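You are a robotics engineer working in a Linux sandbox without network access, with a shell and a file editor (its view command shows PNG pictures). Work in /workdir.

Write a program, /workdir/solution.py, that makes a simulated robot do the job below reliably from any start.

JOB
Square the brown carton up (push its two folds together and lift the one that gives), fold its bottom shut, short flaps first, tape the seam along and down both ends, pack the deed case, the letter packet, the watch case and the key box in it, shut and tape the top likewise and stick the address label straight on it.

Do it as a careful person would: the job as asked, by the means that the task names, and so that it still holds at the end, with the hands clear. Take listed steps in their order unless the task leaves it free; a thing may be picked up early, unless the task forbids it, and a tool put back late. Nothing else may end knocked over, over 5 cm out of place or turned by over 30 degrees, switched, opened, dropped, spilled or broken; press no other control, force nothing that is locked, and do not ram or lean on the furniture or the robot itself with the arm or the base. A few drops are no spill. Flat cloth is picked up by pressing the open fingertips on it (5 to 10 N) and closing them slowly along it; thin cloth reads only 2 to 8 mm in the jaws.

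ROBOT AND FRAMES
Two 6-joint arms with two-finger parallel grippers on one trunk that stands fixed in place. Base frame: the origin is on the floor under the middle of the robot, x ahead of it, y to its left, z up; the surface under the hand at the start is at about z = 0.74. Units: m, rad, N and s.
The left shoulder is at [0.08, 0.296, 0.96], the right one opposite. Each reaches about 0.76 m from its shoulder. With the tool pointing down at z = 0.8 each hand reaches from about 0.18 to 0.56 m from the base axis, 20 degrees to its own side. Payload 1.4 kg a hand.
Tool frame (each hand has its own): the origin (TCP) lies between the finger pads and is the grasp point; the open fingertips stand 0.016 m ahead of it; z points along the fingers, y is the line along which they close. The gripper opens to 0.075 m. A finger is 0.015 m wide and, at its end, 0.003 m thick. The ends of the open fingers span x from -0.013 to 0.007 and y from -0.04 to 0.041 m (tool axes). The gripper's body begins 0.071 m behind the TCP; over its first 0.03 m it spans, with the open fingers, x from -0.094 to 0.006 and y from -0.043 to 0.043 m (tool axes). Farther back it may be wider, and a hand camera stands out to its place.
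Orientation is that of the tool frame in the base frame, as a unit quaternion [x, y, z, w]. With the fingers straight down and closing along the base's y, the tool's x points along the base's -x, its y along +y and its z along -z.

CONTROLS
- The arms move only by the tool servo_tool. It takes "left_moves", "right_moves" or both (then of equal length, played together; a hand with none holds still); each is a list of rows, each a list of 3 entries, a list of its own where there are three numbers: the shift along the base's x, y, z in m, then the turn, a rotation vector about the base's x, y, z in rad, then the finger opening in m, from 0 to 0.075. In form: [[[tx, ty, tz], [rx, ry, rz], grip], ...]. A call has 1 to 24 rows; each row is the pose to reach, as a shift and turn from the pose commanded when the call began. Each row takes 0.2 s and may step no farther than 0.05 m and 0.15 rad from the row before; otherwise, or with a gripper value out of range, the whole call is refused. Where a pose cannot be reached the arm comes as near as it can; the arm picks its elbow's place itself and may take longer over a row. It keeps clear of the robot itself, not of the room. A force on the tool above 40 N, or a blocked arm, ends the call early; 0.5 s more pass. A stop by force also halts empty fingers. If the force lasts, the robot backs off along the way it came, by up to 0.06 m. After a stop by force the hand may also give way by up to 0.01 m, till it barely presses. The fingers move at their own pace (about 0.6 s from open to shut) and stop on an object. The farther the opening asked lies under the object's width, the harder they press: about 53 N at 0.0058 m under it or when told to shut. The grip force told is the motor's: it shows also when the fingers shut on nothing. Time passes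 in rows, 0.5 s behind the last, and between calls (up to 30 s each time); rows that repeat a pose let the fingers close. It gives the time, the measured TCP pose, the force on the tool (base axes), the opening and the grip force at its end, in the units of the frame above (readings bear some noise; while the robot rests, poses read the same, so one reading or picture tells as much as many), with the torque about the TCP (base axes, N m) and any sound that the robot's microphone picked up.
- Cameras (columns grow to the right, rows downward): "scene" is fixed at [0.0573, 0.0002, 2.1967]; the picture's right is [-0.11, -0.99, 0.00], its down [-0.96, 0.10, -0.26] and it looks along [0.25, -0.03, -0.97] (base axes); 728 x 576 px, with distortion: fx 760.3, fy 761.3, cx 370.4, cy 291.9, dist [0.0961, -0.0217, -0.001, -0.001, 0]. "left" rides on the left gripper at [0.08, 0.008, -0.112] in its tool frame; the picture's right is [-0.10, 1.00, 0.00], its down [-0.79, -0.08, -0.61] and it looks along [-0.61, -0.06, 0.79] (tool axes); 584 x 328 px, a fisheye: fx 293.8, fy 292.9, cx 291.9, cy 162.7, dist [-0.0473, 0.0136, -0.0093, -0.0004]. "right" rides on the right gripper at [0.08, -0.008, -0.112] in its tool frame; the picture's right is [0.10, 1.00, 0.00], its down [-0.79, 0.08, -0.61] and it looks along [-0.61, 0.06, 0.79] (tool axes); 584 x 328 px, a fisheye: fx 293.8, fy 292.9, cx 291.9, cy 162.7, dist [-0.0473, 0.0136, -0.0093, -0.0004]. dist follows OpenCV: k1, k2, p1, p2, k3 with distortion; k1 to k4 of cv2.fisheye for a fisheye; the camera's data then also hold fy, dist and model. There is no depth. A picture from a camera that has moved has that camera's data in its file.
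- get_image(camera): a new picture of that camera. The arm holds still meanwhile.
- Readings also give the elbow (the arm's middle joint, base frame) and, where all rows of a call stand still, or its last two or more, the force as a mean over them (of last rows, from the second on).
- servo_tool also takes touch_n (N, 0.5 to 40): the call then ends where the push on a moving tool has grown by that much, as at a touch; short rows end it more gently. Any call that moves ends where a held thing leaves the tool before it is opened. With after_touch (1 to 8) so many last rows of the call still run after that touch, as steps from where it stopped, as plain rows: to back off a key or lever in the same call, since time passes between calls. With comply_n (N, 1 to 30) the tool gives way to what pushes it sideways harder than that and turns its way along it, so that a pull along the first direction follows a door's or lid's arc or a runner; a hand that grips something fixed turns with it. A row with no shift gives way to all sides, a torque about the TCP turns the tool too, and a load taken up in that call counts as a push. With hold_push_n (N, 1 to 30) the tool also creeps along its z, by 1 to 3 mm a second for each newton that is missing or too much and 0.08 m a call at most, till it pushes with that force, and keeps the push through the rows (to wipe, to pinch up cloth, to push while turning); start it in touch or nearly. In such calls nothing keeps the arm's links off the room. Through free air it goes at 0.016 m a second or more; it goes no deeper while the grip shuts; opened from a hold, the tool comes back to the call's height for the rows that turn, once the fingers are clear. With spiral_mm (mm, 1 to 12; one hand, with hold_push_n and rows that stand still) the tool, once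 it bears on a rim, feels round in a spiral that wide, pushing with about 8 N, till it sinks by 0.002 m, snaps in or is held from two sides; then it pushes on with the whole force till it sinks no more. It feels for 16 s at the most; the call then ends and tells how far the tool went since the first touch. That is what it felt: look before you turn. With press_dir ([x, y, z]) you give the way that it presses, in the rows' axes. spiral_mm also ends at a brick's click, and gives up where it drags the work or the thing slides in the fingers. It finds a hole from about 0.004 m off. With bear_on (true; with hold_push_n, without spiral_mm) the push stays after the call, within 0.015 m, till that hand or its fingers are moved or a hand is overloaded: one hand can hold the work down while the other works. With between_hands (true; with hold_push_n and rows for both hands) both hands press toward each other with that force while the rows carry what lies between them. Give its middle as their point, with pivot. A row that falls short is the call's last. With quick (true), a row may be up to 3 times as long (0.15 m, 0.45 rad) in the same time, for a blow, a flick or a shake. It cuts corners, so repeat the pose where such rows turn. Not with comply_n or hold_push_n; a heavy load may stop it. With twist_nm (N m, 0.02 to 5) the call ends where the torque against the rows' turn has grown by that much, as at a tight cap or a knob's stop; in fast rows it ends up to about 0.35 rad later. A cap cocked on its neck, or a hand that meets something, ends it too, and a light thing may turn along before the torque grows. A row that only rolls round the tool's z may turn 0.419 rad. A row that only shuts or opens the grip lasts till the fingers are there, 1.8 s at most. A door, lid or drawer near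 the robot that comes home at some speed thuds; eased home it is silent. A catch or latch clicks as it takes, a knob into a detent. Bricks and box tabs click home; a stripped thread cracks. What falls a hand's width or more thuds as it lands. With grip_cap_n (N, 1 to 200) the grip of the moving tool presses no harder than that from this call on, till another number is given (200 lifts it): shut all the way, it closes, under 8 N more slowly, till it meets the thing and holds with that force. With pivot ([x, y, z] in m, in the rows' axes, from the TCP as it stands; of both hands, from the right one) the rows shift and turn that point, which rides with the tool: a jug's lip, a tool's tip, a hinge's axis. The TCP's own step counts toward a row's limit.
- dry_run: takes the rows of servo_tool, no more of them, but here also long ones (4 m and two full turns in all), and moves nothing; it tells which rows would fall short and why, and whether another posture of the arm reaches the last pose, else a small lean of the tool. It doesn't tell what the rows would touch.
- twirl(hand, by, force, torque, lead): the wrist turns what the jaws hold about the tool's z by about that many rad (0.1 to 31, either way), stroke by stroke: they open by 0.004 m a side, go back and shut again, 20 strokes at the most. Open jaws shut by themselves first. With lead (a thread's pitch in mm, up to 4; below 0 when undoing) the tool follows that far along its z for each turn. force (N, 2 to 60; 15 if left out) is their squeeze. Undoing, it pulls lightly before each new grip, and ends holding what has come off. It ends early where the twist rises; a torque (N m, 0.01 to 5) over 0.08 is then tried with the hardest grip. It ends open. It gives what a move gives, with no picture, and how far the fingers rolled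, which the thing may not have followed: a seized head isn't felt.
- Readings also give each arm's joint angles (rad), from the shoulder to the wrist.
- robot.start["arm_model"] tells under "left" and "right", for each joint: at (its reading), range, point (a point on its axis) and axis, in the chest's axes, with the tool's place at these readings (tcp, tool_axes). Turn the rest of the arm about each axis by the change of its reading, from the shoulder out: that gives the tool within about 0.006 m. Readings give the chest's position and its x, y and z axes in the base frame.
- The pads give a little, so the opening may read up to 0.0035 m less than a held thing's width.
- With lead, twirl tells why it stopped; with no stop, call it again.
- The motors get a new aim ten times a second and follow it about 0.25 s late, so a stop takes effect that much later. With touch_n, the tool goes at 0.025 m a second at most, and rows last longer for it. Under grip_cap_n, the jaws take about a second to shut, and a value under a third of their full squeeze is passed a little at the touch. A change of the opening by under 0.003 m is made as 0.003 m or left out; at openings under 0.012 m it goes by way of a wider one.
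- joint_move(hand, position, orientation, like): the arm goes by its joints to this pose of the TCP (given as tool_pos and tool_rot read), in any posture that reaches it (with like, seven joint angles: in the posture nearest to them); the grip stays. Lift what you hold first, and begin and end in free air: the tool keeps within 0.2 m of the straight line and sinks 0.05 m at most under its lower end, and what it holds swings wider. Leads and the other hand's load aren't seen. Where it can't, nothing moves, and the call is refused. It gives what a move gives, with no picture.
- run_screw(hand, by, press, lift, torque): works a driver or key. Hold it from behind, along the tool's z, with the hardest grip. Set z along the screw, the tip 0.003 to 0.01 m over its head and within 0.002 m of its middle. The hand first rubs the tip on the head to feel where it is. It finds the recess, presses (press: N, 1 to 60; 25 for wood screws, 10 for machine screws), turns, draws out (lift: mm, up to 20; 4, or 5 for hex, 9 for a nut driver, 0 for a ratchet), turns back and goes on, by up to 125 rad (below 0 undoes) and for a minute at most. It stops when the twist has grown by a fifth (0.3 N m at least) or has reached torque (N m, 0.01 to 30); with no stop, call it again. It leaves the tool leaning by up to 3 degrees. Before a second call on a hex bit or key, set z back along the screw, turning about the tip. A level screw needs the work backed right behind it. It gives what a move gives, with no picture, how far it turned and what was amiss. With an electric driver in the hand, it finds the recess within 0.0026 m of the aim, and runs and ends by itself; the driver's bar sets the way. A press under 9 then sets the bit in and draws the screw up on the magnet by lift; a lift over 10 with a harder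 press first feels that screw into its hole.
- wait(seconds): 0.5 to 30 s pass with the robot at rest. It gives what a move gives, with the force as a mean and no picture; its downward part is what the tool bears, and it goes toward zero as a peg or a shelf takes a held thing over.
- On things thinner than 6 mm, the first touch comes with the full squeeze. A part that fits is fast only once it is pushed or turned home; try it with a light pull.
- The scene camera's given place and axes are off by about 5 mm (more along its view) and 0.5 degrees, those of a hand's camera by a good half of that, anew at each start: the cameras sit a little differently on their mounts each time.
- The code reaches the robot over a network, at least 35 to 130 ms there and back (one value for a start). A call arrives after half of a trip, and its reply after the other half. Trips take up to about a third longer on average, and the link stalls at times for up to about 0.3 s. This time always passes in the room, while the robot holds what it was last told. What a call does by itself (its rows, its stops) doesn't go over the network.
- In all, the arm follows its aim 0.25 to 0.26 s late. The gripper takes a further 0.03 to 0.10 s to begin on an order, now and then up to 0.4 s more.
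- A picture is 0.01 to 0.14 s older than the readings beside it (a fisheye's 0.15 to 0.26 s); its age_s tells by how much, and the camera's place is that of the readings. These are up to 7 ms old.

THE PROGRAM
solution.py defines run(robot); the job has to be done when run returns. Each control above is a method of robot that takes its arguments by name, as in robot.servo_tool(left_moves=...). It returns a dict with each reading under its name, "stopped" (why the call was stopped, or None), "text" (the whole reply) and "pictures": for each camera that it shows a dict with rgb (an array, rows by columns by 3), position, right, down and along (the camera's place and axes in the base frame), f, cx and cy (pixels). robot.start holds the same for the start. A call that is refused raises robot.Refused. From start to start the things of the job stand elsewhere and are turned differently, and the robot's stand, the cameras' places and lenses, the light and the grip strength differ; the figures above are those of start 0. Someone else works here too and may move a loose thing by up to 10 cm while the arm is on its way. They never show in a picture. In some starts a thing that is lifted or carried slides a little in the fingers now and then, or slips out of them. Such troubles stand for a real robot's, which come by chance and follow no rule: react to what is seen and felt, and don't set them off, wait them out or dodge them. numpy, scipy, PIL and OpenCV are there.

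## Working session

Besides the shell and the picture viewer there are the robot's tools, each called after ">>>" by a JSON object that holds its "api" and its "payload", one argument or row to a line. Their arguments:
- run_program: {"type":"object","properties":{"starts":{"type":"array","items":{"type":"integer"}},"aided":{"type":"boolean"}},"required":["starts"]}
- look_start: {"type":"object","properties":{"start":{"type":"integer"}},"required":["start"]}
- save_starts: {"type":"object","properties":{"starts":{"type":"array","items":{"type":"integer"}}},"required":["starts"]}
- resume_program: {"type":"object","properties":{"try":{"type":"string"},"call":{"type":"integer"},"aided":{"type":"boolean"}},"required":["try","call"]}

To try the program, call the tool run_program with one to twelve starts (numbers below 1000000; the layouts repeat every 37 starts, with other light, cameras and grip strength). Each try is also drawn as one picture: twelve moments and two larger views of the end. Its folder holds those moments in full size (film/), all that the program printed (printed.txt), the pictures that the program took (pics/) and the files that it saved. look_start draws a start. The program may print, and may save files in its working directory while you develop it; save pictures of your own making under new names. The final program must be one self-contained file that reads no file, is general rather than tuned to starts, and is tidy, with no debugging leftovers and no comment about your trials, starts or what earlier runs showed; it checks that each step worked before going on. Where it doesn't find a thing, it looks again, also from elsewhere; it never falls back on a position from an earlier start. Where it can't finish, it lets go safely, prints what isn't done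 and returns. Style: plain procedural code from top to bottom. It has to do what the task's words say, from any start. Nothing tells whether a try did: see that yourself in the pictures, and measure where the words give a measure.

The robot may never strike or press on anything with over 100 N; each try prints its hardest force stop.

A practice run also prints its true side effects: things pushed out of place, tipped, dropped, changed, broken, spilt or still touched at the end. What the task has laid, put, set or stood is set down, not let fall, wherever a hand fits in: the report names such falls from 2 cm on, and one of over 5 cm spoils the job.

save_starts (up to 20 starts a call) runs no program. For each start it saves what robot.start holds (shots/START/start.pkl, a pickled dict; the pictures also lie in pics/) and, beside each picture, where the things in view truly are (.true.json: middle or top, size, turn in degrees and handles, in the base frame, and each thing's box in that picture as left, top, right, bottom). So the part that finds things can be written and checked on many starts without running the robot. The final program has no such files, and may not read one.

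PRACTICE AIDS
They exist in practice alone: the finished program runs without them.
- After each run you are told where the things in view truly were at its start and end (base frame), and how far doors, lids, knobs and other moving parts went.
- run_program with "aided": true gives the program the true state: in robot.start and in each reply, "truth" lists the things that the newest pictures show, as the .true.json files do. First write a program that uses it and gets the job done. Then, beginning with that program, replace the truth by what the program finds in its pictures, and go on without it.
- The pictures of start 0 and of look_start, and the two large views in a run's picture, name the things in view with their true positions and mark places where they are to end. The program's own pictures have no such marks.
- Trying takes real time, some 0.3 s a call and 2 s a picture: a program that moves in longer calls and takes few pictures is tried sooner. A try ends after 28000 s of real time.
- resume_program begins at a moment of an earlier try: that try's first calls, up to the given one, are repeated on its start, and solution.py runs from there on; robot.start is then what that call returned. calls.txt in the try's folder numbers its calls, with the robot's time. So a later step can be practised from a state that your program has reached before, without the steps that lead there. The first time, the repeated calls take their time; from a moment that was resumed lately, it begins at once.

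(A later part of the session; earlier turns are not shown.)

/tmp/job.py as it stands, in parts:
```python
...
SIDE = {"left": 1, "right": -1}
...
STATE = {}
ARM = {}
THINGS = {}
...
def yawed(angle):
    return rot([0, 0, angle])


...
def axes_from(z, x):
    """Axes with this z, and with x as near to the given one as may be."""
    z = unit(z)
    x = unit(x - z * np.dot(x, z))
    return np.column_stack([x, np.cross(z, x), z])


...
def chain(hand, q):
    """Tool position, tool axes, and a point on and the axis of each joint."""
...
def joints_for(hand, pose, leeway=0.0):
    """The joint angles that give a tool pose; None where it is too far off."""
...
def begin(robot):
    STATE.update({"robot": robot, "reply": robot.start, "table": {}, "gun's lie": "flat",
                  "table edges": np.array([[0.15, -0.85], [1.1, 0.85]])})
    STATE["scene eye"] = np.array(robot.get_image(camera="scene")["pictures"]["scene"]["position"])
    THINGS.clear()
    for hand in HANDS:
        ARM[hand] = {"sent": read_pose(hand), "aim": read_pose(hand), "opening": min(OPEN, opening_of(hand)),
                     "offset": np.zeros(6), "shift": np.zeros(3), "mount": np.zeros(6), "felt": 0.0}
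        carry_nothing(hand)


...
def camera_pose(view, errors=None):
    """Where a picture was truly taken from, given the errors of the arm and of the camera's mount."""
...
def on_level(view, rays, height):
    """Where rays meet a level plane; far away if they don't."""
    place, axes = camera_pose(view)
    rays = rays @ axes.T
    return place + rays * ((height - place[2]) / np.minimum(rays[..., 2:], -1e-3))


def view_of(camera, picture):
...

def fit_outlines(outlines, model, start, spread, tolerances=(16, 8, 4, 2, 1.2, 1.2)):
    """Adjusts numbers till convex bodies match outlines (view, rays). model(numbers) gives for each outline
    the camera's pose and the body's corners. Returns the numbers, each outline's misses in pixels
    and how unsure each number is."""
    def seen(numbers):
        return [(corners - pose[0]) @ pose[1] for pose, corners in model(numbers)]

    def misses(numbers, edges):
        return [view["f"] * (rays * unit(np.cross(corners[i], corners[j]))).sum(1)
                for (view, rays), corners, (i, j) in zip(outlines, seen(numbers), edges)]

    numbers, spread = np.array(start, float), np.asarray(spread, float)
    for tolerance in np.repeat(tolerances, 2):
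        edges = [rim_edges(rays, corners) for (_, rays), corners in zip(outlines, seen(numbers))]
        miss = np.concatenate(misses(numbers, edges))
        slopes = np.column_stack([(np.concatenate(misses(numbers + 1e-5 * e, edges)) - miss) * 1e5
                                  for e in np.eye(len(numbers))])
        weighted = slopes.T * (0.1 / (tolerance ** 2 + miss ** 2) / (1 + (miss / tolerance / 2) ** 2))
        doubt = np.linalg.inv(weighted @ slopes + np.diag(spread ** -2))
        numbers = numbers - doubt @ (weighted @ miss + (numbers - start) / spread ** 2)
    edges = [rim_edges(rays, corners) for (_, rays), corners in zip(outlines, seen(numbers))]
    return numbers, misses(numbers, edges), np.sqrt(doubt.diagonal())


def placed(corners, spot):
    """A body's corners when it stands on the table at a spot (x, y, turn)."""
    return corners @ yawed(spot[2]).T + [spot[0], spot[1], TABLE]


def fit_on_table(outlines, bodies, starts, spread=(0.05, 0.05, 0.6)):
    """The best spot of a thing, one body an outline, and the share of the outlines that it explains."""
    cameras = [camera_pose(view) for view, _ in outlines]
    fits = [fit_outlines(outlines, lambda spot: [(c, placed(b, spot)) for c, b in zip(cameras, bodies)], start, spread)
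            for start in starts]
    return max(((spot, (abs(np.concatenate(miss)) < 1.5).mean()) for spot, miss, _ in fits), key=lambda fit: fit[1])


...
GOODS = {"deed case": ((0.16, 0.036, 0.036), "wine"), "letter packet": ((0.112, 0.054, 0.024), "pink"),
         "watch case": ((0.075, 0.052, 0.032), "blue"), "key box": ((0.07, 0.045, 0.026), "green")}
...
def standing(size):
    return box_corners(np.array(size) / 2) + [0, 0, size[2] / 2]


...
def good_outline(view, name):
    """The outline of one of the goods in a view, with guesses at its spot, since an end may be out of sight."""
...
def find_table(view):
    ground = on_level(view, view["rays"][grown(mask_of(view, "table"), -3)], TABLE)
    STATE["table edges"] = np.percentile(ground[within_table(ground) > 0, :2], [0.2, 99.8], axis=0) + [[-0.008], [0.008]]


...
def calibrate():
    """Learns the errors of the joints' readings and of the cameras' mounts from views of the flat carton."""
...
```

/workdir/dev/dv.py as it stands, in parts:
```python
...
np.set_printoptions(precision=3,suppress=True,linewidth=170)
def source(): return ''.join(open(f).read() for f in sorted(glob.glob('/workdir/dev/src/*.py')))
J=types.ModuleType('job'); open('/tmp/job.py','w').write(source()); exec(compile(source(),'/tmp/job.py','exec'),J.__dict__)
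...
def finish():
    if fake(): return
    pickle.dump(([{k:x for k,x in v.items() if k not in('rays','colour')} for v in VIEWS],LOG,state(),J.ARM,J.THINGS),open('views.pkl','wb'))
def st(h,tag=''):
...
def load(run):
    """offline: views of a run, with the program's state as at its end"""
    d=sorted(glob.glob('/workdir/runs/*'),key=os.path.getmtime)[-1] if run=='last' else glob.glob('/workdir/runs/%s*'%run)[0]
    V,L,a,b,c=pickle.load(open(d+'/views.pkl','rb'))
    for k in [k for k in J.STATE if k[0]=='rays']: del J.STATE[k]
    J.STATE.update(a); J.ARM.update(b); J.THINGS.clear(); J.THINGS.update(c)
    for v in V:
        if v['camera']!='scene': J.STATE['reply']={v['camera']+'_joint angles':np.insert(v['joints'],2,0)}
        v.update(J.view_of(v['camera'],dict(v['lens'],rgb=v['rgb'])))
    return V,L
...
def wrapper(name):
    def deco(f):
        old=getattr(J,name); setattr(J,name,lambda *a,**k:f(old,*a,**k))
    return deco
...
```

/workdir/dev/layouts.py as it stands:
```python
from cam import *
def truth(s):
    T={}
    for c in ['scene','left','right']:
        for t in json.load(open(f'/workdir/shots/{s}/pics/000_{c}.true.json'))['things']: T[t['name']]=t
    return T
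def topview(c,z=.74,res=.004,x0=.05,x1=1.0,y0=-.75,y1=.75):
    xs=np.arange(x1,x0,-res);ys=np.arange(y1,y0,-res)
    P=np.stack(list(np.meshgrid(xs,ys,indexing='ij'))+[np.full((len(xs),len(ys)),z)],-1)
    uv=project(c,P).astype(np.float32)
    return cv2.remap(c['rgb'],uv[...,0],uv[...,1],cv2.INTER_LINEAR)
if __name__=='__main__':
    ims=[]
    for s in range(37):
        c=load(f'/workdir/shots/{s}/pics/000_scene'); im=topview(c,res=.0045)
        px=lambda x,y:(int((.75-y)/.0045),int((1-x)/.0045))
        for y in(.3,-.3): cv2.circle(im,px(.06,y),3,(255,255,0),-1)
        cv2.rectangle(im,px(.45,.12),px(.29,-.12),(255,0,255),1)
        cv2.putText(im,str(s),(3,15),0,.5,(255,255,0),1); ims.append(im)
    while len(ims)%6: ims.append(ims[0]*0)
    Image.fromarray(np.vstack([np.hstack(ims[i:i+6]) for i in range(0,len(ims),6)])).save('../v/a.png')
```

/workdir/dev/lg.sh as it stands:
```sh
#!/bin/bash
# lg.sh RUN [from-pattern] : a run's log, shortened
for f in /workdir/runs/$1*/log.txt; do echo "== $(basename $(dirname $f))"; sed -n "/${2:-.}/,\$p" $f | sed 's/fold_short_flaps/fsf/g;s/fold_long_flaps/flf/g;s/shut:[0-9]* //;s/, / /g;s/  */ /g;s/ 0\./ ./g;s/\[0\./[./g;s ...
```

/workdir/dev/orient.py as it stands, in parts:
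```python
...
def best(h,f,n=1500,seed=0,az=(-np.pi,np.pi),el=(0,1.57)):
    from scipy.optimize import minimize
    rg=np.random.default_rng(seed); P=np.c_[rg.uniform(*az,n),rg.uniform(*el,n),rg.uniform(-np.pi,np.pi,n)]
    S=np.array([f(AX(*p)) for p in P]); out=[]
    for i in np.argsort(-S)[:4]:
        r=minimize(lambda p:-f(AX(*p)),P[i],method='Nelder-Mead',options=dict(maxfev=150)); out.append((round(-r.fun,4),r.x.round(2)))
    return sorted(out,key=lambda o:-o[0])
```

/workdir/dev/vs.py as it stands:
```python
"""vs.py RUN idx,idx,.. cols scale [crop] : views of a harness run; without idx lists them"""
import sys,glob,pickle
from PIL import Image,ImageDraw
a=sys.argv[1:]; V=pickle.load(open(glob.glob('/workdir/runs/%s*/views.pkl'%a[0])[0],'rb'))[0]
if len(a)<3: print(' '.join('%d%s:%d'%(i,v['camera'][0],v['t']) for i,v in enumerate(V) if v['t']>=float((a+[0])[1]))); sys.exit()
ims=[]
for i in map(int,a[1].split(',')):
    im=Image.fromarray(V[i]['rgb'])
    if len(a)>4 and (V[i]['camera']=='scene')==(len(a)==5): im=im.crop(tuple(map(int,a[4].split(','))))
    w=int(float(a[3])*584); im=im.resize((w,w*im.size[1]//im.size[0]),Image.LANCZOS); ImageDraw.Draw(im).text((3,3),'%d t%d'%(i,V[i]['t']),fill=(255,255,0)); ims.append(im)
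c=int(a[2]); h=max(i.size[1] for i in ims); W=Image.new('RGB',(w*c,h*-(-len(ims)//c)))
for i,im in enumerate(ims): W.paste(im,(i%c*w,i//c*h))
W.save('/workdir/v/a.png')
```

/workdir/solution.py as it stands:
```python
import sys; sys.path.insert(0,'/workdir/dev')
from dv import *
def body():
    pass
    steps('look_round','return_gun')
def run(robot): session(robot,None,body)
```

```bash
cd /workdir && python3 dev/vs.py 158_start158 | cut -c1-300; python3 dev/vs.py 158_start158 2,3,4,5,6,7,8,9,10,11,12,13,14,15,16 4 0.75
```

```text
0s:2 1s:5 2l:9 3l:12 4l:15 5l:23 6l:26 7l:29 8l:34 9r:42 10r:48 11r:51 12r:54 13r:59 14r:62 15r:66 16s:69 17s:81 18l:85 19l:88 20l:91 21l:99 22l:102 23l:105 24l:110 25r:118 26r:124 27r:127 28r:130 29r:136 30r:139 31r:142 32s:146 33s:157 34l:161 35l:165 36l:167 37l:175 38l:178 39l:182 40l:187 41r:194
```

View /workdir/v/a.png

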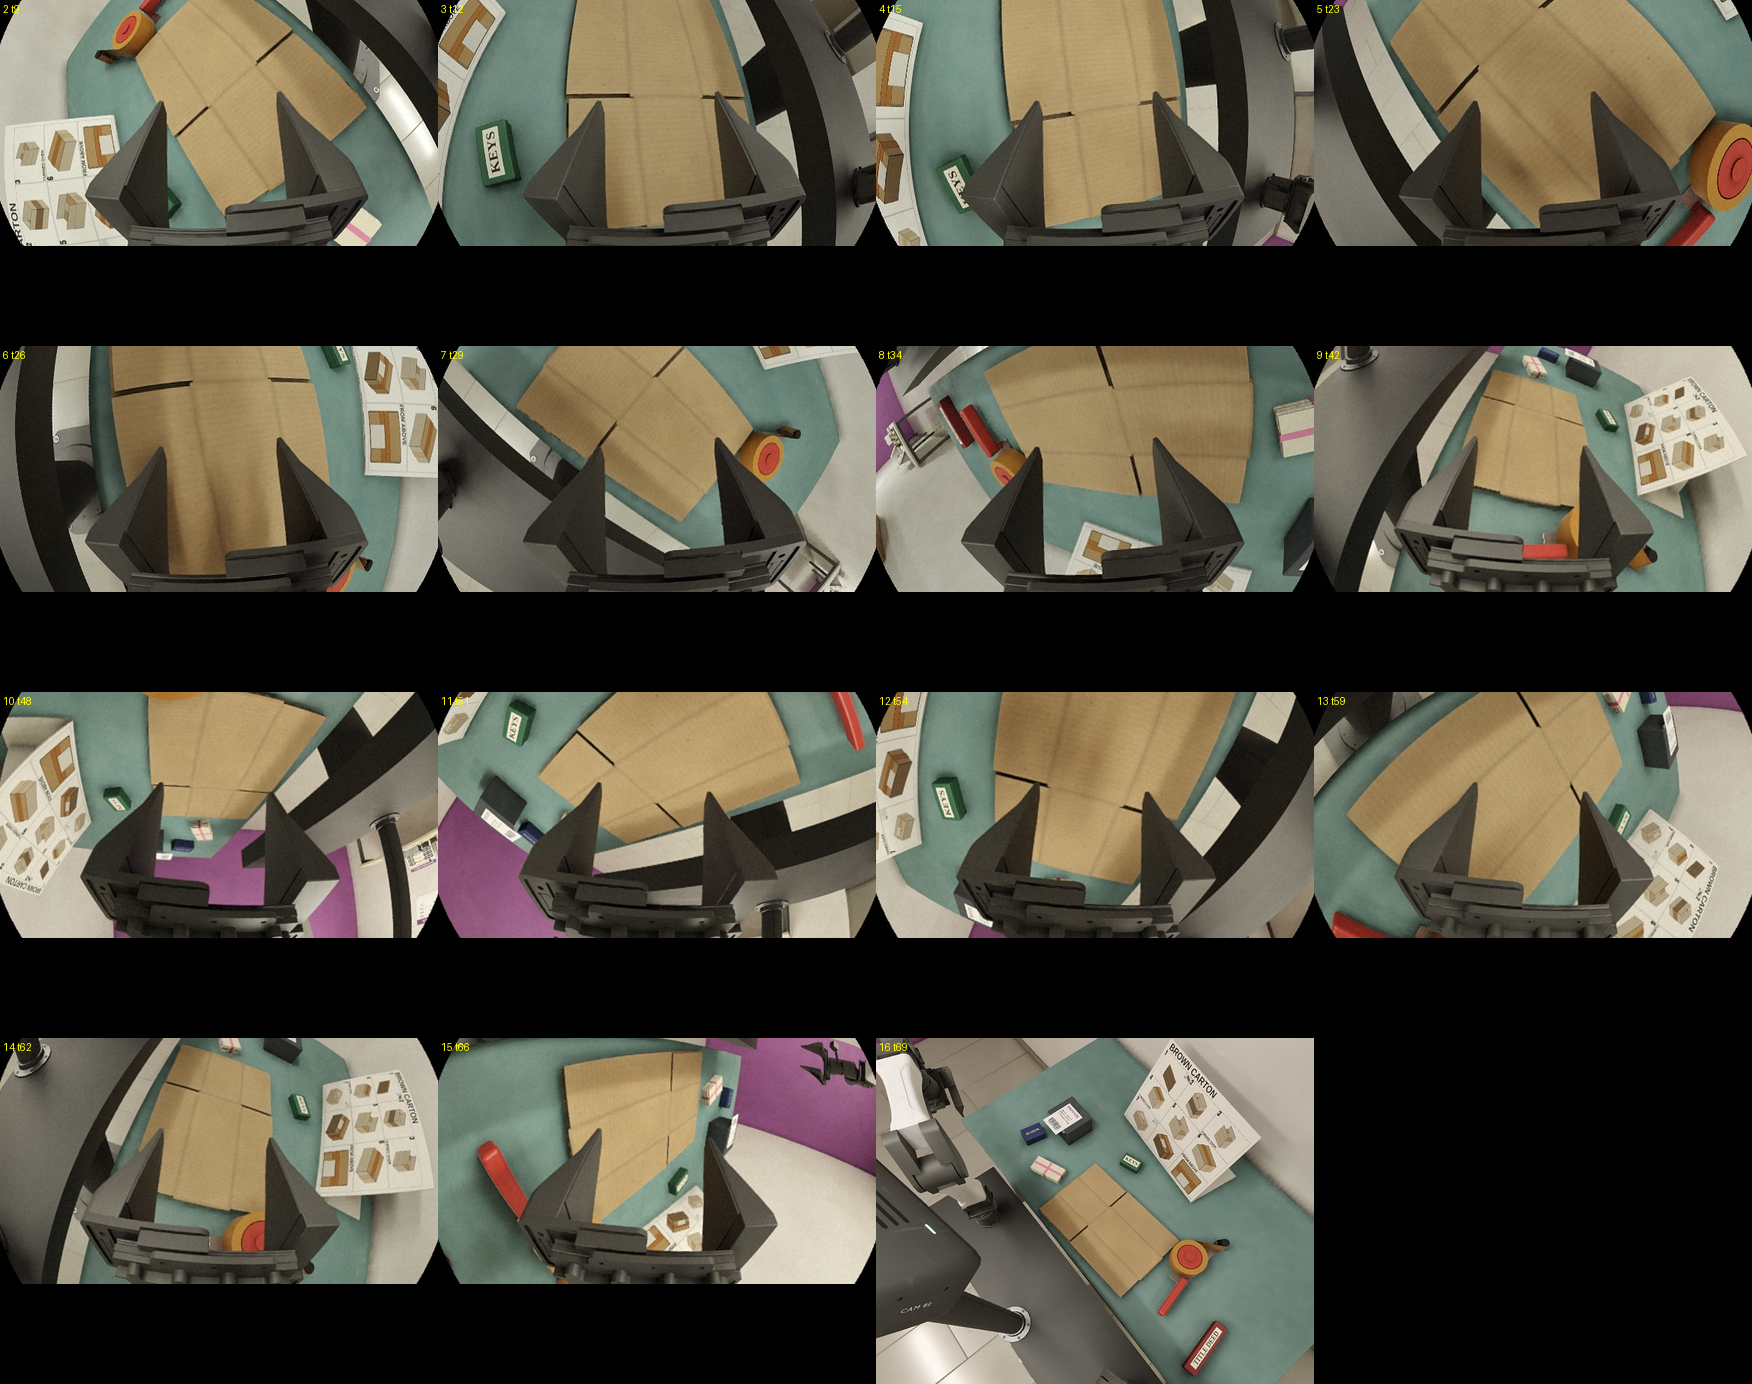

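```bash
cd /workdir && cat > dev/calall.py <<'E'
"""calall.py GLOB [v] : replays the calibration of runs"""
import sys; sys.path.insert(0,'/workdir/dev')
from dv import *
import dv, contextlib, io
from layouts import truth
J.park=J.set_opening=lambda *a,**k:None
class Rb: last={}
FIT=[]
@wrapper('fit_outlines')
def _(old,o,m,s,sp,*a,**k):
    r=old(o,m,s,sp,*a,**k)
    if len(s)>20: FIT.append((o,r,np.array(s),np.array(sp),m))
    return r
def replay(f):
    V=pickle.load(open(f,'rb'))[0]; st_=pickle.load(open(f,'rb'))[2] if 0 else None
    J.STATE.clear(); J.THINGS.clear(); J.STATE.update({'robot':Rb(),'table':{},"gun's lie":'flat','table edges':np.array([[.15,-.85],[1.1,.85]]),'reply':{'time_s':0}})
    i0=[i for i in range(len(V)-5) if all(v['camera']=='left' for v in V[i:i+5])][0]
    for h in J.HANDS: J.ARM[h]=copy.deepcopy(V[0]['arm'][h])
    def mk(v):
        if v['camera']!='scene': J.STATE['reply'][v['camera']+'_joint angles']=np.insert(v['joints'],2,0)
        v.update(J.view_of(v['camera'],dict(v['lens'],rgb=v['rgb']))); return v
    J.STATE['scene eye']=V[0]['given'][0]; J.find_table(mk(V[0]))
    Q=V[i0-1:i0+16]
    J.look=lambda c:mk(Q.pop(0))
    J.look_from=lambda h,*a,**k:mk(Q.pop(0)) if Q[0]['camera']==h else None
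    FIT.clear(); ok=True
    with contextlib.redirect_stdout(io.StringIO()):
        try: J.calibrate()
        except J.Trouble as e: ok=False
    return ok
if __name__=='__main__':
  for f in sorted(glob.glob('/workdir/runs/%s/views.pkl'%sys.argv[1])):
    if '# look_round' not in open(f.replace('views.pkl','log.txt')).read(): continue
    ok=replay(f); o,(n,m,d),s,sp,_=FIT[-1]
    sh={h:[(abs(x)<1.5).mean() for (v,_),x in zip(o,m) if v['camera']==h] for h in J.HANDS}
    al={h:np.concatenate([x for (v,_),x in zip(o,m) if v['camera']==h]) for h in J.HANDS}
    print(f.split('/')[-2],ok,*['%s %d/%d all %.2f med %.2f mount %s'%(h[0],sum(np.array(sh[h])>.7),len(sh[h]),(abs(al[h])<1.5).mean(),np.median(abs(al[h])),(s[i:i+3]*1e3).round(0)) for h,i in zip(J.HANDS,(18,33))])
    if len(sys.argv)>2:
        for (v,r),x in zip(o,m): print('  ',v['camera'],v['t'],len(x),'%.2f'%(abs(x)<1.5).mean(),np.percentile(x,[10,50,90]).round(1))
        z=((n-s)/sp).round(1); print(z[3:9],z[9:24],z[24:],sep='\n')
E
python3 dev/calall.py 158_start158 v; time python3 dev/calall.py '15[038]*'
```

```text
158_start158 False l 9/14 all 0.73 med 0.60 mount [-3. -2.  8.] r 8/14 all 0.72 med 0.65 mount [ 1.  1. -2.]
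   left 9.2 153 0.75 [-1.7 -0.2  0.8]
   left 9.2 83 0.47 [-0.1  7.5 43.1]
   left 12.5 78 1.00 [-1.1 -0.6  0.4]
   left 12.5 162 1.00 [0.2 0.3 0.8]
   left 15.0 43 0.79 [0.1 0.3 1.6]
   left 15.0 82 0.99 [0.3 0.5 0.9]
   left 23.2 181 1.00 [-0.3 -0.   0.4]
   left 23.2 188 0.38 [-0.4  1.7 23.8]
   left 26.3 100 0.45 [-3.6 -3.3  0.6]
   left 26.3 80 0.91 [-1.4 -0.7 -0.5]
   left 29.5 70 1.00 [-0.9 -0.7 -0.5]
   left 29.5 242 0.76 [-1.   0.1 38.2]
   left 34.8 88 0.36 [-2.9 -1.6  0.3]
   left 34.8 102 0.42 [-3.2  0.7 45.6]
   right 42.2 70 0.81 [-3.5 -0.9  0. ]
   right 42.2 69 0.57 [-0.3 -0.   9.5]
   right 48.6 52 0.77 [-0.7  0.9  2.1]
   right 48.6 140 0.89 [-0.2  0.5  1.6]
   right 51.4 74 0.31 [-1.7  1.6  2.3]
   right 51.4 137 0.99 [-0.7 -0.3  0.1]
   right 54.3 56 0.68 [0.4 0.9 8. ]
   right 54.3 116 0.99 [0.3 0.4 0.4]
   right 59.8 22 0.91 [-1.1  0.6  1.5]
   right 59.8 334 0.76 [-3.4 -0.4  0.2]
   right 62.9 92 0.84 [-1.7  0.4  0.7]
   right 62.9 75 0.61 [0.5 0.9 7.3]
   right 66.6 130 0.65 [-2.3 -1.   1. ]
   right 66.6 119 0.18 [-5.1  0.9  2.4]
   scene 69.8 132 1.00 [-0.3 -0.2  0.6]
   scene 69.8 169 0.97 [-0.5  0.2  0.8]
[ 0.8 -0.2 -0.3  0.2 -0.7 -1.5]
[-0.7 -0.3 -0.7 -2.2 -0.8  1.6 -0.9  1.1 -1.8  0.2  0.3 -0.3  0.4 -1.5 -0.8]
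[-1.1  0.8  1.6 -2.3 -0.  -5.1  0.6 -1.1  0.5  0.6 -0.5  0.4  0.1  0.2 -1.6]
150_start147 True l 11/14 all 0.90 med 0.34 mount [0. 4. 3.] r 12/14 all 0.93 med 0.33 mount [ 0. -1.  1.]
150_start148 True l 12/14 all 0.89 med 0.35 mount [-1. -3.  3.] r 13/14 all 0.97 med 0.29 mount [-2. -3. -1.]
150_start173 True l 11/14 all 0.84 med 0.39 mount [-1. -2. -0.] r 14/14 all 0.95 med 0.33 mount [-4.  0.  3.]
150_start175 True l 11/14 all 0.88 med 0.37 mount [-7.  1.  8.] r 14/14 all 0.95 med 0.45 mount [-8. -2.  4.]
150_start178 True l 11/14 all 0.86 med 0.36 mount [-3. -1.  3.] r 14/14 all 0.91 med 0.31 mount [-1.  1.  1.]
150_start207 True l 10/14 all 0.91 med 0.27 mount [-1. -2.  2.] r 10/14 all 0.82 med 0.51 mount [-1. -2.  3.]
153_start149 True l 10/14 all 0.85 med 0.41 mount [-1.  1. -1.] r 12/14 all 0.89 med 0.53 mount [ 2. -3. -3.]
153_start150 True l 13/14 all 0.89 med 0.38 mount [ 1. -2.  4.] r 12/14 all 0.86 med 0.40 mount [-0.  2.  0.]
153_start151 True l 12/14 all 0.88 med 0.38 mount [-1. -2.  2.] r 13/14 all 0.94 med 0.30 mount [-4. -1.  2.]
153_start152 True l 13/14 all 0.93 med 0.37 mount [-5. -1.  5.] r 14/14 all 0.91 med 0.29 mount [2. 2. 2.]
153_start153 True l 11/14 all 0.86 med 0.52 mount [ 6. -1. -2.] r 11/13 all 0.91 med 0.45 mount [ 1.  1. -1.]
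153_start154 True l 13/14 all 0.92 med 0.33 mount [-0. -1.  5.] r 10/14 all 0.86 med 0.33 mount [-5.  1.  8.]
153_start155 True l 11/14 all 0.89 med 0.37 mount [-2. -3.  1.] r 12/14 all 0.94 med 0.23 mount [-6. -1.  3.]
153_start156 True l 12/14 all 0.82 med 0.37 mount [-1. -0. -0.] r 12/14 all 0.85 med 0.40 mount [-2. -2.  6.]
158_start157 True l 11/14 all 0.89 med 0.54 mount [-4. -1.  8.] r 13/14 all 0.92 med 0.35 mount [-4.  1.  6.]
158_start158 False l 9/14 all 0.73 med 0.60 mount [-3. -2.  8.] r 8/14 all 0.72 med 0.65 mount [ 1.  1. -2.]
158_start159 True l 10/13 all 0.86 med 0.37 mount [4. 3. 1.] r 11/14 all 0.84 med 0.42 mount [ 2.  3. -4.]
158_start160 True l 11/14 all 0.88 med 0.40 mount [-1. -1.  1.] r 13/14 all 0.88 med 0.36 mount [-2.  2.  5.]
158_start162 True l 9/14 all 0.82 med 0.38 mount [ 1. -1.  2.] r 13/14 all 0.89 med 0.50 mount [-3.  2.  3.]
158_start163 True l 11/14 all 0.89 med 0.23 mount [ 1. -0.  6.] r 13/14 all 0.94 med 0.37 mount [-3.  3. -0.]
158_start164 True l 14/14 all 0.95 med 0.40 mount [-2. -3.  2.] r 9/14 all 0.87 med 0.31 mount [-2. -1.  2.]
158_start165 True l 12/14 all 0.91 med 0.30 mount [-7. -0.  7.] r 10/14 all 0.89 med 0.27 mount [-3. -3.  3.]
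real	1m13.723s
user	2m1.398s
sys	0m2.078s
```

```bash
cd /workdir && cat > /tmp/a.py <<'E'
import pickle,glob,numpy as np
np.set_printoptions(precision=1,suppress=True,linewidth=170)
A=[]
for f in sorted(glob.glob('/workdir/dev/ck/1[2-5]*_look_round.pkl')):
    a,b,c,t=pickle.load(open(f,'rb'))
    A.append([np.r_[b[h]['offset'],b[h]['shift'],b[h]['mount']]*1e3 for h in b])
A=np.array(A); print(len(A))
for i in (0,1): print('mean',A[:,i].mean(0)); print('std ',A[:,i].std(0)); print('max ',abs(A[:,i]).max(0))
print(np.sort(abs(A[:,:,5]).ravel())[-12:])
E
python3 /tmp/a.py; cat > /tmp/b.py <<'E'
import sys; sys.path.insert(0,'/workdir/dev')
from calall import *
replay('/workdir/runs/158_start158/views.pkl'); o,(n,m,d),s,sp,model=FIT[-1]
for name,k in (('same',1),('loose',3)):
    n2,m2,_=J.fit_outlines(o,model,s,sp*k)
    print(name,['%.2f'%np.median(abs(np.concatenate([x for (v,_),x in zip(o,m2) if v['camera']==h]))) for h in J.HANDS],np.array([(abs(x)<1.5).mean() for x in m2]).round(1))
    print((n2[3:9]*1e3).round(),(n2[9:24]*1e3).round(),(n2[24:]*1e3).round(),n2[:3],sep='\n')
E
python3 /tmp/b.py
```

```text
63
mean [-6.  -3.5  3.8  3.4 -2.5 -8.7  0.3  1.3 -1.2 -1.1 -0.8  2.1 -0.6 -1.9  1.1]
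std  [14.8  5.   7.2 29.6 26.2 27.5  1.9  0.8  1.   2.5  1.9  2.6  2.2  1.9  3.5]
max  [30.8 12.4 20.2 63.6 56.2 56.2  4.1  3.2  3.3  7.6  4.5  8.6  4.8  6.6  6.9]
mean [ -3.4  -2.    5.   -5.1   1.1 -11.6  -0.4  -1.3  -0.1  -2.   -0.3   2.2   0.8  -1.4  -1.2]
std  [11.4  5.1  6.6 28.6 23.8 23.3  1.8  0.9  1.1  2.2  2.   2.8  2.2  2.5  3.3]
max  [30.5 12.  28.5 70.5 59.1 63.2  4.   3.5  3.   7.5  4.7  7.2  5.9  7.7  8.2]
[48.  48.5 48.5 48.6 48.7 48.9 49.9 50.1 52.5 54.2 56.2 63.2]
same ['0.60', '0.65'] [0.7 0.5 1.  1.  0.8 1.  1.  0.4 0.4 0.9 1.  0.8 0.4 0.4 0.8 0.6 0.8 0.9 0.3 1.  0.7 1.  0.9 0.8 0.8 0.6 0.6 0.2 1.  1. ]
[  4.  -1.  -1.   2.  -5. -11.]
[ -8.  -3.  -6. -44. -25.  17.  -2.   2.  -4.  -3.  -2.   8.   2.  -6.  -3.]
[-12.   7.  15. -46.  -0. -57.   1.  -2.   1.   1.   1.  -2.   0.   1.  -6.]
[0.348 0.167 0.059]
loose ['0.51', '0.38'] [0.9 0.5 1.  1.  1.  0.9 1.  0.3 0.7 1.  1.  0.8 1.  0.8 0.9 0.7 0.4 0.9 0.5 1.  0.4 1.  0.6 1.  1.  0.7 0.7 0.3 1.  1. ]
[ 8. -6. -4.  4. -4. -8.]
[ -3. -18.  -2. -47. -27.  18.  -2.   3.  -6.  -3.  -0.   8.   8.  -1.  -8.]
[-16.  21.  16. -55.   2. -76.   1.  -2.   8.   1.   2.  -2.   4.  -1. -12.]
[0.349 0.164 0.065]
```

```bash
cd /workdir && cat > /tmp/b.py <<'E'
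import sys; sys.path.insert(0,'/workdir/dev')
from calall import *
P=[(np.array([x,y,.8]),J.axes_from([.3,t,-1],-X)) for x in (.35,.5) for y in (.1,.4) for t in (0,-1)]
def tips(n,h):
    s=J.SIDE[h]; e=n[9:24] if s>0 else n[24:]; out=[]
    for p,A in P:
        q=J.joints_for(h,(p*[1,s,1],J.axes_from(A[:,2]*[1,s,1],-X)))
        if q is None: continue
        a,B,_,_=J.chain(h,q+e[:6]); out.append(((a+e[6:9]+B@J.TIP)-[n[0],n[1],0])@J.yawed(n[2]))
    return np.array(out)
for f in sorted(glob.glob('/workdir/runs/15[038]*/views.pkl')):
    replay(f); o,(n,m,d),s,sp,model=FIT[-1]; sp2=sp.copy()
    for i in (9,24): sp2[i:i+6]=[.014,.009,.009,.03,.028,.028]
    n2,m2,_=J.fit_outlines(o,model,s,sp2)
    med=lambda m:' '.join('%.2f'%np.median(abs(np.concatenate([x for (v,_),x in zip(o,m) if v['camera']==h]))) for h in J.HANDS)
    print(f.split('/')[-2],med(m),'|',med(m2),*[(abs(tips(n2,h)-tips(n,h)).max(0)*1e3).round(1) for h in J.HANDS])
E
python3 /tmp/b.py
```

```text
150_start147 0.34 0.33 | 0.33 0.31 [0.3 0.1 0.1] [1.3 0.6 0.4]
150_start148 0.35 0.29 | 0.37 0.26 [4.3 2.2 0.4] [4.8 1.4 0.9]
150_start173 0.39 0.33 | 0.36 0.31 [1.3 0.5 0.3] [2.  0.7 0.3]
150_start175 0.37 0.45 | 0.35 0.35 [1.7 2.  0.3] [5.6 2.1 0.5]
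150_start178 0.36 0.31 | 0.36 0.29 [2.  0.4 0.5] [1.4 0.7 0.4]
150_start207 0.27 0.51 | 0.30 0.49 [1.8 1.6 0.3] [2.8 1.4 1.4]
153_start149 0.41 0.53 | 0.40 0.54 [1.2 0.5 0.3] [2.4 1.2 0.5]
153_start150 0.38 0.40 | 0.31 0.37 [3.4 1.1 0.8] [3.  2.1 0.4]
153_start151 0.38 0.30 | 0.37 0.30 [2.1 0.6 0.4] [1.3 0.4 0.2]
153_start152 0.37 0.29 | 0.36 0.30 [1.2 0.3 0.2] [0.4 0.2 0.1]
153_start153 0.52 0.45 | 0.51 0.45 [0.8 0.5 0.3] [0.1 0.1 0.1]
153_start154 0.33 0.33 | 0.32 0.28 [0.5 0.1 0.1] [1.6 0.9 0.2]
153_start155 0.37 0.23 | 0.38 0.22 [0.2 0.1 0.1] [1.1 0.4 0.2]
153_start156 0.37 0.40 | 0.37 0.37 [0.6 0.4 0.2] [2.7 1.  0.4]
158_start157 0.54 0.35 | 0.45 0.35 [3.4 2.1 0.3] [0.4 1.3 0.2]
158_start158 0.60 0.65 | 0.54 0.46 [2.8 1.9 1.6] [8.4 2.5 2.3]
158_start159 0.37 0.42 | 0.42 0.34 [2.  3.3 0.8] [9.1 3.3 2.8]
158_start160 0.40 0.36 | 0.38 0.36 [2.3 0.8 0.4] [0.7 0.6 0.4]
158_start162 0.38 0.50 | 0.43 0.45 [3.3 0.7 0.6] [3.2 1.6 0.5]
158_start163 0.23 0.37 | 0.22 0.36 [0.4 0.1 0.1] [0.2 0.1 0.1]
158_start164 0.40 0.31 | 0.40 0.30 [0.8 0.5 0.1] [0.6 0.3 0.1]
158_start165 0.30 0.27 | 0.30 0.27 [0.5 0.2 0.1] [0.5 0.3 0.1]
```

```bash
cd /workdir && sed -n '/^def good_outline/,/^def size_of/p' dev/src/d_things.py; cat dev/goodall.py; dev/lg.sh 158_start159 | sed -n '/# square_up/,/# bottom/p' | cut -c1-170; dev/lg.sh 158_start159 | grep 'right \[' | cut -c1-120
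```

```text
def good_outline(view, name):
    """The outline of one of the goods in a view, with guesses at its spot, since an end may be out of sight."""
    size, colour = GOODS[name]
    own = mask_of(view, colour)
    for _, points, patch in blobs(view, own & grown(grown(own, -1), 3), TABLE + size[2], join=3 if view["camera"] == "scene" else 6):
        spot, length, width = rectangle_round(points)
        if 0.55 * size[0] < length < size[0] + 0.07 and 0.6 * size[2] < width < size[1] + 0.06:
            if colour == "pink":
                patch = ~grown(mask_of(view, "table"), 2) & near(view, view["rays"], points.mean(0), 0.065)
            unseen = (size[0] - length) / 2 * yawed(spot[2]) @ X
            guesses = [spot + turn * Z for turn in (0, 0.8, 1.57, -0.8)] + [spot + unseen, spot - unseen]
            return (view, outline(view, grown(patch, 1), level=0.1 if colour == "pink" else 0.14)), guesses
    return None


def find_good(name, views):
    """Notes one of the goods that lies flat or, after a fall, on its side or end."""
    found = [seen for seen in (good_outline(view, name) for view in views) if seen and len(seen[0][1]) > 30]
    if not found:
        return False
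    starts, fits = found[0][1], []
    for order in ([0, 1, 2], [0, 2, 1], [1, 2, 0]):
        body = standing(np.array(GOODS[name][0])[order])
        spot, share = fit_on_table([seen for seen, _ in found], [body] * len(found), starts, (0.02, 0.02, 0.6))
        fits.append((share - 0.2 * (np.ptp(body[:, 2]) != size_of(name)[2]), spot, body))
    share, spot, body = max(fits, key=lambda fit: fit[0])
    STATE["fit"] = share
    if share < (0.42 if name == "letter packet" else 0.6):
        return False
    note(name, spot, body)
    STATE["size", name] = np.ptp(body, axis=0)
    return True


def size_of(name):
"""hand views of goods in saved runs: error along and across"""
import sys; sys.path.insert(0,'/workdir/dev')
from dv import *
import dv,re
out=[]
for run in sys.argv[1:]:
    V=load(run)[0]
    for i,v in enumerate(V):
        if v['camera']=='scene' or v['t']<80 or v['arm'][v['camera']]['opening']<.074: continue
        J.ARM.update(v['arm']); p,A=J.camera_pose(v); aim=J.on_level(v,np.array([0,-.2,1.]),.76)
        for t in v['truth'] or []:
            n=t['name']
            if n in J.GOODS and np.linalg.norm(aim[:2]-t['centre'][:2])<.085 and t['centre'][2]<.77:
                J.STATE['size',n]=J.GOODS[n][0]; ok=J.find_good(n,[v]); s=J.spot_of(n) if ok else None
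                e=ok and ((s[:2]-t['centre'][:2])@J.yawed(s[2])[:2,:2]*1000).round()
                print(run[:3]+run[9:],i,n[:4],e,'%.2f'%J.STATE['fit'] if ok else '')
# square_up t133
 lying t135 .65 [.346 .177 .098] true ([.374 .173 .742] -84.0)
 lying t151 .035 [.43 .087 .002] true ([.44 .081 .742] -90.0)
 carton t156 90 [ .43 .087 -. ] .99 [ .576 1.457 4.408 200. ] true ([.396 .081 .823] -90.0)
 carton t156 5 [ .429 .08 -.005] .72 [.549 .608 3.934 4.073] true ([.396 .081 .823] -90.0)
 felt l -1.6 r .5
 carton t172 90 [.385 .04 .029] .65 [ .747 .742 7.895 200. ] true ([.397 .036 .823] -90.0)
 !! t172 square_up the carton's walls have not risen square_up:1420 raise_walls:1101
 lying t184 .035 [.432 .042 .009] true ([.441 .036 .742] -90.0)
 lying t197 .035 [.421 .07 .002] true ([.431 .064 .742] -90.0)
 carton t202 90 [.421 .07 .002] 1.00 [ .586 1.373 4.443 200. ] true ([.386 .064 .823] -90.0)
 carton t202 5 [ .42 .075 -.003] .75 [.562 1.371 3.898 4.022] true ([.386 .064 .823] -90.0)
 WARN {('r' 'gun'): (-.005 7 8)} run:6 body:5 square_up:1420 raise_walls:1093 feel_table:418
 WARN {('r' 'gun'): (-.007 1 2)} run:6 body:5 square_up:1420 raise_walls:1093 feel_table:418
 WARN {('r' 'gun'): (-.009 0 2)} run:6 body:5 square_up:1420 raise_walls:1093 feel_table:418
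 WARN {('r' 'gun'): (-.009 1 2)} run:6 body:5 square_up:1420 raise_walls:1093 feel_table:418
 felt l -2.3 r .2
 WARN {('r' 'gun'): (-.008 0 8)} run:6 body:5 square_up:1420 raise_walls:1094
 carton t218 None [ .42 .075 -.003] .46 [ .667 1.607 9.005 200. ] true ([.388 .029 .824] -90.0)
 !! t218 square_up the carton's walls have not risen square_up:1420 raise_walls:1101
 lying t231 .035 [.423 .035 .002] true ([.433 .029 .742] -90.0)
 lying t244 .035 [ .419 .07 -.004] true ([.429 .064 .742] -91.0)
 carton t248 90 [ .418 .07 -.009] .94 [ .651 .874 4.569 200. ] true ([.385 .065 .824] -91.0)
 carton t248 5 [ .418 .074 -.009] .84 [.572 1.049 3.953 4.083] true ([.385 .065 .824] -91.0)
 WARN {('r' 'gun'): (-.007 6 8)} run:6 body:5 square_up:1420 raise_walls:1093 feel_table:418
 WARN {('r' 'gun'): (-.01 0 2)} run:6 body:5 square_up:1420 raise_walls:1093 feel_table:418
 WARN {('r' 'gun'): (-.011 1 2)} run:6 body:5 square_up:1420 raise_walls:1093 feel_table:418
 WARN {('r' 'gun'): (-.012 0 2)} run:6 body:5 square_up:1420 raise_walls:1093 feel_table:418
 felt l -2.4 r -.0
 WARN {('r' 'gun'): (-.011 0 6)} run:6 body:5 square_up:1420 raise_walls:1094
 carton t264 90 [ .427 .078 -.028] .87 [ .876 .64 6.414 200. ] true ([.388 .073 .823] -91.0)
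 carton t285 44 [ .404 -.031 .576] .96 [ 1.381 1.111 7.535 10.877] true ([.401 .028 .916] -57.0) bb 2
 carton t290 90 [ .403 -.029 .558] .65 [ 1.072 1.031 7.308 200. ] true ([.401 .028 .916] -57.0) bb 2
# bottom t297
 find deed case right [ .654 -.378 -.202] .86 err (array([ 8. 11.]) 0)
 find gun right [ .564 -.234 .164] .52 err (array([ 6. 10.]) -1)
 find gun right [ .424 -.454 1.179] .56 err (array([ 8. 10.]) 3)
 find gun right [ .418 -.449 1.216] .51 err (array([7. 9.]) 3)
 find deed case right [ .56 -.427 .975] .96 err (array([ 6. 10.]) 0)
 find deed case right [ .539 -.225 .583] .81 err (array([ 2. 10.]) 0)
 find gun right [ .415 -.441 1.259] .53 err (array([ 9. 12.]) 2)
 find gun right [ .41 -.438 1.299] .58 err (array([7. 9.]) 2)
 find gun right [ .404 -.43 1.353] .59 err (array([ 4. 13.]) 3)
```

```bash
cd /workdir && cat > dev/calset.py <<'E'
"""collects calibration outlines and later views of goods into /tmp/calset.pkl"""
import sys; sys.path.insert(0,'/workdir/dev')
from calall import *
import inspect
slim=lambda v:{k:v[k] for k in('camera','f','given','joints','tool','t') if k in v}
out=[]
fs=[f for f in sorted(glob.glob('/workdir/runs/1[3-5]*/views.pkl')) if all(k in open(f.replace('views.pkl','log.txt')).read() for k in('# look_round','# top'))]
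for f in fs[int(sys.argv[1])::2]:
    try: replay(f)
    except Exception as e: print(f,e); continue
    o,(n,m,d),s,sp,model=FIT[-1]; bodies=inspect.getclosurevars(model).nonlocals['bodies']
    V=pickle.load(open(f,'rb'))[0]; val=[]
    def mk(v):
        if v['camera']!='scene': J.STATE['reply'][v['camera']+'_joint angles']=np.insert(v['joints'],2,0)
        v.update(J.view_of(v['camera'],dict(v['lens'],rgb=v['rgb']))); return v
    for i,v in enumerate(V):
        if v['camera']=='scene' or v['t']<78 or v['arm'][v['camera']]['opening']<.074: continue
        aim=J.on_level(v,np.array([0,-.2,1.]),.76)
        for t in v['truth'] or []:
            g=t['name']
            if g in J.GOODS and g!='letter packet' and np.linalg.norm(aim[:2]-t['centre'][:2])<.085 and t['centre'][2]<.762:
                sc=[w for w in V[:i] if w['camera']=='scene' and any(u['name']==g and np.linalg.norm(np.subtract(u['centre'],t['centre']))<.0015 for u in w['truth'])]
                a=J.good_outline(mk(v),g); best=None; spot=[*t['centre'][:2],rad(t['yaw'])]
                for w in sc[-3:]+sc[:2]:
                    b=J.good_outline(mk(w),g)
                    if b and len(b[0][1])>40 and J.fit_on_table([b[0]],[J.standing(J.GOODS[g][0])],[spot])[1]>.95: best=b; break
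                if a and best: val.append((g,spot,(slim(v),a[0][1]),(slim(best[0][0]),best[0][1])))
    felt=[V[-1]['arm'][h]['felt'] for h in J.HANDS]
    out.append(dict(run=f.split('/')[-2],o=[(slim(v),r) for v,r in o],bodies=bodies,s=s,sp=sp,val=val,felt=felt,n=n))
pickle.dump(out,open('/tmp/calset%s.pkl'%sys.argv[1],'wb')); print(len(out),sum(len(r['val']) for r in out))
E
export OMP_NUM_THREADS=1 OPENBLAS_NUM_THREADS=1; python3 dev/calset.py 0 & python3 dev/calset.py 1; wait; head -c 2500 dev/calglob2.py
```

```text
22 88
from calglob import *
data,E=pickle.load(open(sys.argv[1]+'.m','rb'))
EN=np.array([np.r_[e[2],0] for e in E])
def camof(d,dq,mount):
    p0,R0=fk(d['h'],d['q']);p1,R1=fk(d['h'],d['q']+dq); dR=R1@R0.T; c=dict(d['c'])
    c['position']=d['p']+p1-p0+dR@(c['position']-d['p']+d['R']@mount[:3]); Rc=dR@rv(d['R']@mount[3:])@camR(c); c['right'],c['down'],c['along']=Rc.T
    return c
for h in ['left','right']:
  D=[d for d in data if d['h']==h and len(d['m'][0])>60]
  for name,feat in [('off',lambda d:[np.ones(6)]),('off+g',lambda d:[np.ones(6),d['g']]),('off+sg',lambda d:[np.ones(6),np.tanh(d['g']/.03)]),('off+dir',lambda d:[np.ones(6),np.sign(d['q']-d['q0'])]),('off+q',lambda d:[np.ones(6),d['q']-[.5,.5,1.5,1,1.57,0]]),('off+g+sg',lambda d:[np.ones(6),d['g'],np.tanh(d['g']/.03)])]:
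    k=len(feat(D[0])); F=[np.array(feat(d)) for d in D]
    def res(x):
        o=[]
        for d,f in zip(D,F):
            PP,NN,TT,II=d['m']; c=camof(d,(x[6:6+6*k].reshape(k,6)*f).sum(0),x[:6])
            o.append(((project(c,PP+EN[II]*x[6+6*k:][II,None])-TT)*NN).sum(1)[::2])
        return np.concatenate(o+[x[:3]/.003,x[3:6]/.005,x[6:6+6*k]/.03,x[6+6*k:]/.001])
    r=least_squares(res,np.zeros(6+6*k+len(E)),loss='soft_l1',f_scale=.5,x_scale=.01,max_nfev=15)
    print(h,len(D),name,'med %.2f p90 %.2f'%(np.median(abs(r.fun)),np.percentile(abs(r.fun),90)),'mount',r.x[:3]*1000,np.degrees(r.x[3:6])); print(np.degrees(r.x[6:6+6*k]).reshape(k,6))
  print(r.x[6+6*k:]*1000)Traceback (most recent call last):
  File "/workdir/dev/calset.py", line 11, in <module>
    o,(n,m,d),s,sp,model=FIT[-1]; bodies=inspect.getclosurevars(model).nonlocals['bodies']
                         ~~~^^^^
IndexError: list index out of range
```

```bash
cd /workdir && ls -la /tmp/calset*; sed -i 's/    try: replay(f)$/    try: replay(f); FIT[-1]/' dev/calset.py; export OMP_NUM_THREADS=1 OPENBLAS_NUM_THREADS=1; for i in 0 1; do [ -f /tmp/calset$i.pkl ] || python3 dev/calset.py $i; done
cat > dev/caltry.py <<'E'
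import sys; sys.path.insert(0,'/workdir/dev')
from dv import *
from multiprocessing import Pool
D=sum((pickle.load(open('/tmp/calset%d.pkl'%i,'rb')) for i in(0,1)),[]); D.sort(key=lambda r:r['run'])
for h in J.HANDS: J.ARM[h]={}
parts={"scene":slice(3,9),"left":slice(9,24),"right":slice(24,39)}
def solve(r,sp,mean):
    s=r['s'].copy(); s[9:24]+=mean[0]; s[24:]+=mean[1]
    model=lambda n:[(J.camera_pose(v,n[parts[v['camera']]]),J.placed(b,n)) for (v,_),b in zip(r['o'],r['bodies'])]
    return J.fit_outlines(r['o'],model,s,sp,(16,6,2,1.2))
def check(r,n):
    out=[]
    for g,spot,a,b in r['val']:
        body=J.standing(J.GOODS[g][0]); ca,cb=(J.camera_pose(v,n[parts[v['camera']]]) for v in(a[0],b[0]))
        sb=J.fit_outlines([b],lambda s:[(cb,J.placed(body,s))],spot,(.02,.02,.2),(8,4,2,1.2))[0]
        sa,m,d=J.fit_outlines([a],lambda s:[(ca,J.placed(body+s[3]*Z,s))],[*sb,0],(.03,.03,.2,.02),(32,16,8,4,2,1.2))
        if (abs(m[0])<1.5).mean()>.8 and max(d[[0,1,3]])<.003: out.append([J.SIDE[a[0]['camera']],*((sa-[*sb,0])*1e3),*spot[:2]])
    return out
def one(a):
    i,sp,mean=a; r=D[i]; n,m,_=solve(r,sp,mean); return [[i]+x for x in check(r,n)],n,np.median(abs(np.concatenate(m)))
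def trial(name,arm,scene=[.005]*3+[.007]*3,mean=np.zeros((2,15))):
    sp=[.05,.05,.1]+list(scene)+list(arm)*2
    with Pool(2) as p: res=p.map(one,[(i,sp,mean) for i in range(len(D))])
    E=np.array(sum((r[0] for r in res),[])); print(name,'med %.3f'%np.mean([r[2] for r in res]))
    for s in(1,-1):
        e=E[E[:,1]==s]; per=np.array([e[e[:,0]==i,2:6].mean(0) for i in np.unique(e[:,0])])
        print('  ',s,len(e),'mean',per.mean(0).round(1),'std',per.std(0).round(1),'min',per.min(0).round(),'max',per.max(0).round())
    return E,np.array([r[1] for r in res])
BASE=[0.011,0.009,0.009,0.02,0.03,0.011]+[0.002]*3+[0.0007]*3+[0.004]*3
if __name__=='__main__':
    trial('base',BASE); trial('loose',[.014,.009,.009,.03,.028,.028]+BASE[6:])
E
time python3 dev/caltry.py
```

```text
-rw-r--r-- 1 agent agent 3245579 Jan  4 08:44 /tmp/calset1.pkl
/workdir/runs/130_start91/views.pkl list index out of range
22 102
base med 0.378
   1 120 mean [ 2.3  5.6 -5.1 -5.7] std [ 4.4  3.2 12.   1.9] min [ -7.  -2. -23.  -8.] max [14. 12. 42. -1.]
   -1 68 mean [-1.9 -4.9  2.   5.4] std [5.  3.2 9.3 3. ] min [-11. -12. -23.  -4.] max [12.  2. 23. 12.]
loose med 0.364
   1 120 mean [ 1.7  5.8 -5.4 -5.6] std [ 4.4  3.1 11.   1.9] min [ -7.  -0. -25.  -8.] max [12. 12. 35. -1.]
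   -1 68 mean [-2.6 -5.1  3.3  5.4] std [4.8 3.1 8.1 2.9] min [-12. -12. -18.  -3.] max [ 7.  3. 18. 12.]/workdir/dev/caltry.py:17: RuntimeWarning: Mean of empty slice.
  if (abs(m[0])<1.5).mean()>.8 and max(d[[0,1,3]])<.003: out.append([J.SIDE[a[0]['camera']],*((sa-[*sb,0])*1e3),*spot[:2]])
numpy/_core/_methods.py:144: RuntimeWarning: invalid value encountered in scalar divide
  ret = ret.dtype.type(ret / rcount)
/workdir/dev/caltry.py:17: RuntimeWarning: Mean of empty slice.
  if (abs(m[0])<1.5).mean()>.8 and max(d[[0,1,3]])<.003: out.append([J.SIDE[a[0]['camera']],*((sa-[*sb,0])*1e3),*spot[:2]])
numpy/_core/_methods.py:144: RuntimeWarning: invalid value encountered in scalar divide
  ret = ret.dtype.type(ret / rcount)

real	0m55.774s
user	1m40.648s
sys	0m0.269s
```

```bash
cd /workdir && cat > /tmp/c.py <<'E'
import sys,warnings; warnings.simplefilter('ignore'); sys.path.insert(0,'/workdir/dev')
from caltry import *
Lo=[.014,.009,.009,.03,.028,.028]
trial('noshift',Lo+[.0003]*3+BASE[9:])
trial('shift4',Lo+[.004]*3+BASE[9:])
trial('mount2',Lo+[.002]*3+[.002]*3+[.005]*3)
trial('j1 .02',[.02,.012,.012,.04,.04,.04]+BASE[6:])
trial('j23 tight',[.02,.005,.005,.04,.04,.04]+[.001]*3+BASE[9:])
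E
export OMP_NUM_THREADS=1 OPENBLAS_NUM_THREADS=1; python3 /tmp/c.py
```

```text
noshift med 0.381
   1 120 mean [ 0.6  5.8 -5.2 -5.4] std [ 5.4  3.2 12.2  1.8] min [ -9.  -1. -27.  -8.] max [12. 12. 36. -1.]
   -1 68 mean [-3.  -4.9  3.7  5.4] std [6.1 3.3 9.  2.9] min [-15. -12. -22.  -3.] max [ 9.  3. 17. 12.]
shift4 med 0.357
   1 120 mean [ 2.8  5.8 -6.  -5.7] std [ 3.6  3.1 10.1  2. ] min [ -5.  -0. -25.  -9.] max [12. 12. 35. -1.]
   -1 68 mean [-2.3 -5.3  2.6  5.4] std [3.6 2.9 7.4 2.9] min [-10. -12. -15.  -3.] max [ 5.  2. 20. 12.]
mount2 med 0.343
   1 120 mean [ 1.6  5.4 -5.5 -5.6] std [ 4.3  3.1 11.1  1.8] min [ -7.   0. -25.  -8.] max [12. 13. 37. -2.]
   -1 68 mean [-2.4 -4.8  3.5  5.5] std [4.6 3.2 8.  3. ] min [-12. -12. -16.  -3.] max [ 6.  3. 19. 12.]
j1 .02 med 0.360
   1 120 mean [ 1.5  5.8 -5.3 -5.6] std [ 4.7  3.1 11.2  1.9] min [ -8.  -0. -26.  -8.] max [12. 12. 35. -1.]
   -1 68 mean [-2.6 -5.1  3.6  5.4] std [5.1 3.1 8.2 2.9] min [-13. -12. -18.  -3.] max [ 6.  3. 18. 12.]
j23 tight med 0.383
   1 120 mean [ 0.8  5.8 -4.8 -5.5] std [ 5.2  3.2 12.1  1.8] min [ -9.  -1. -27.  -9.] max [12. 12. 35. -1.]
   -1 68 mean [-3.1 -5.2  3.9  5.4] std [5.9 3.1 9.  2.9] min [-15. -12. -21.  -3.] max [ 8.  3. 19. 12.]
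```

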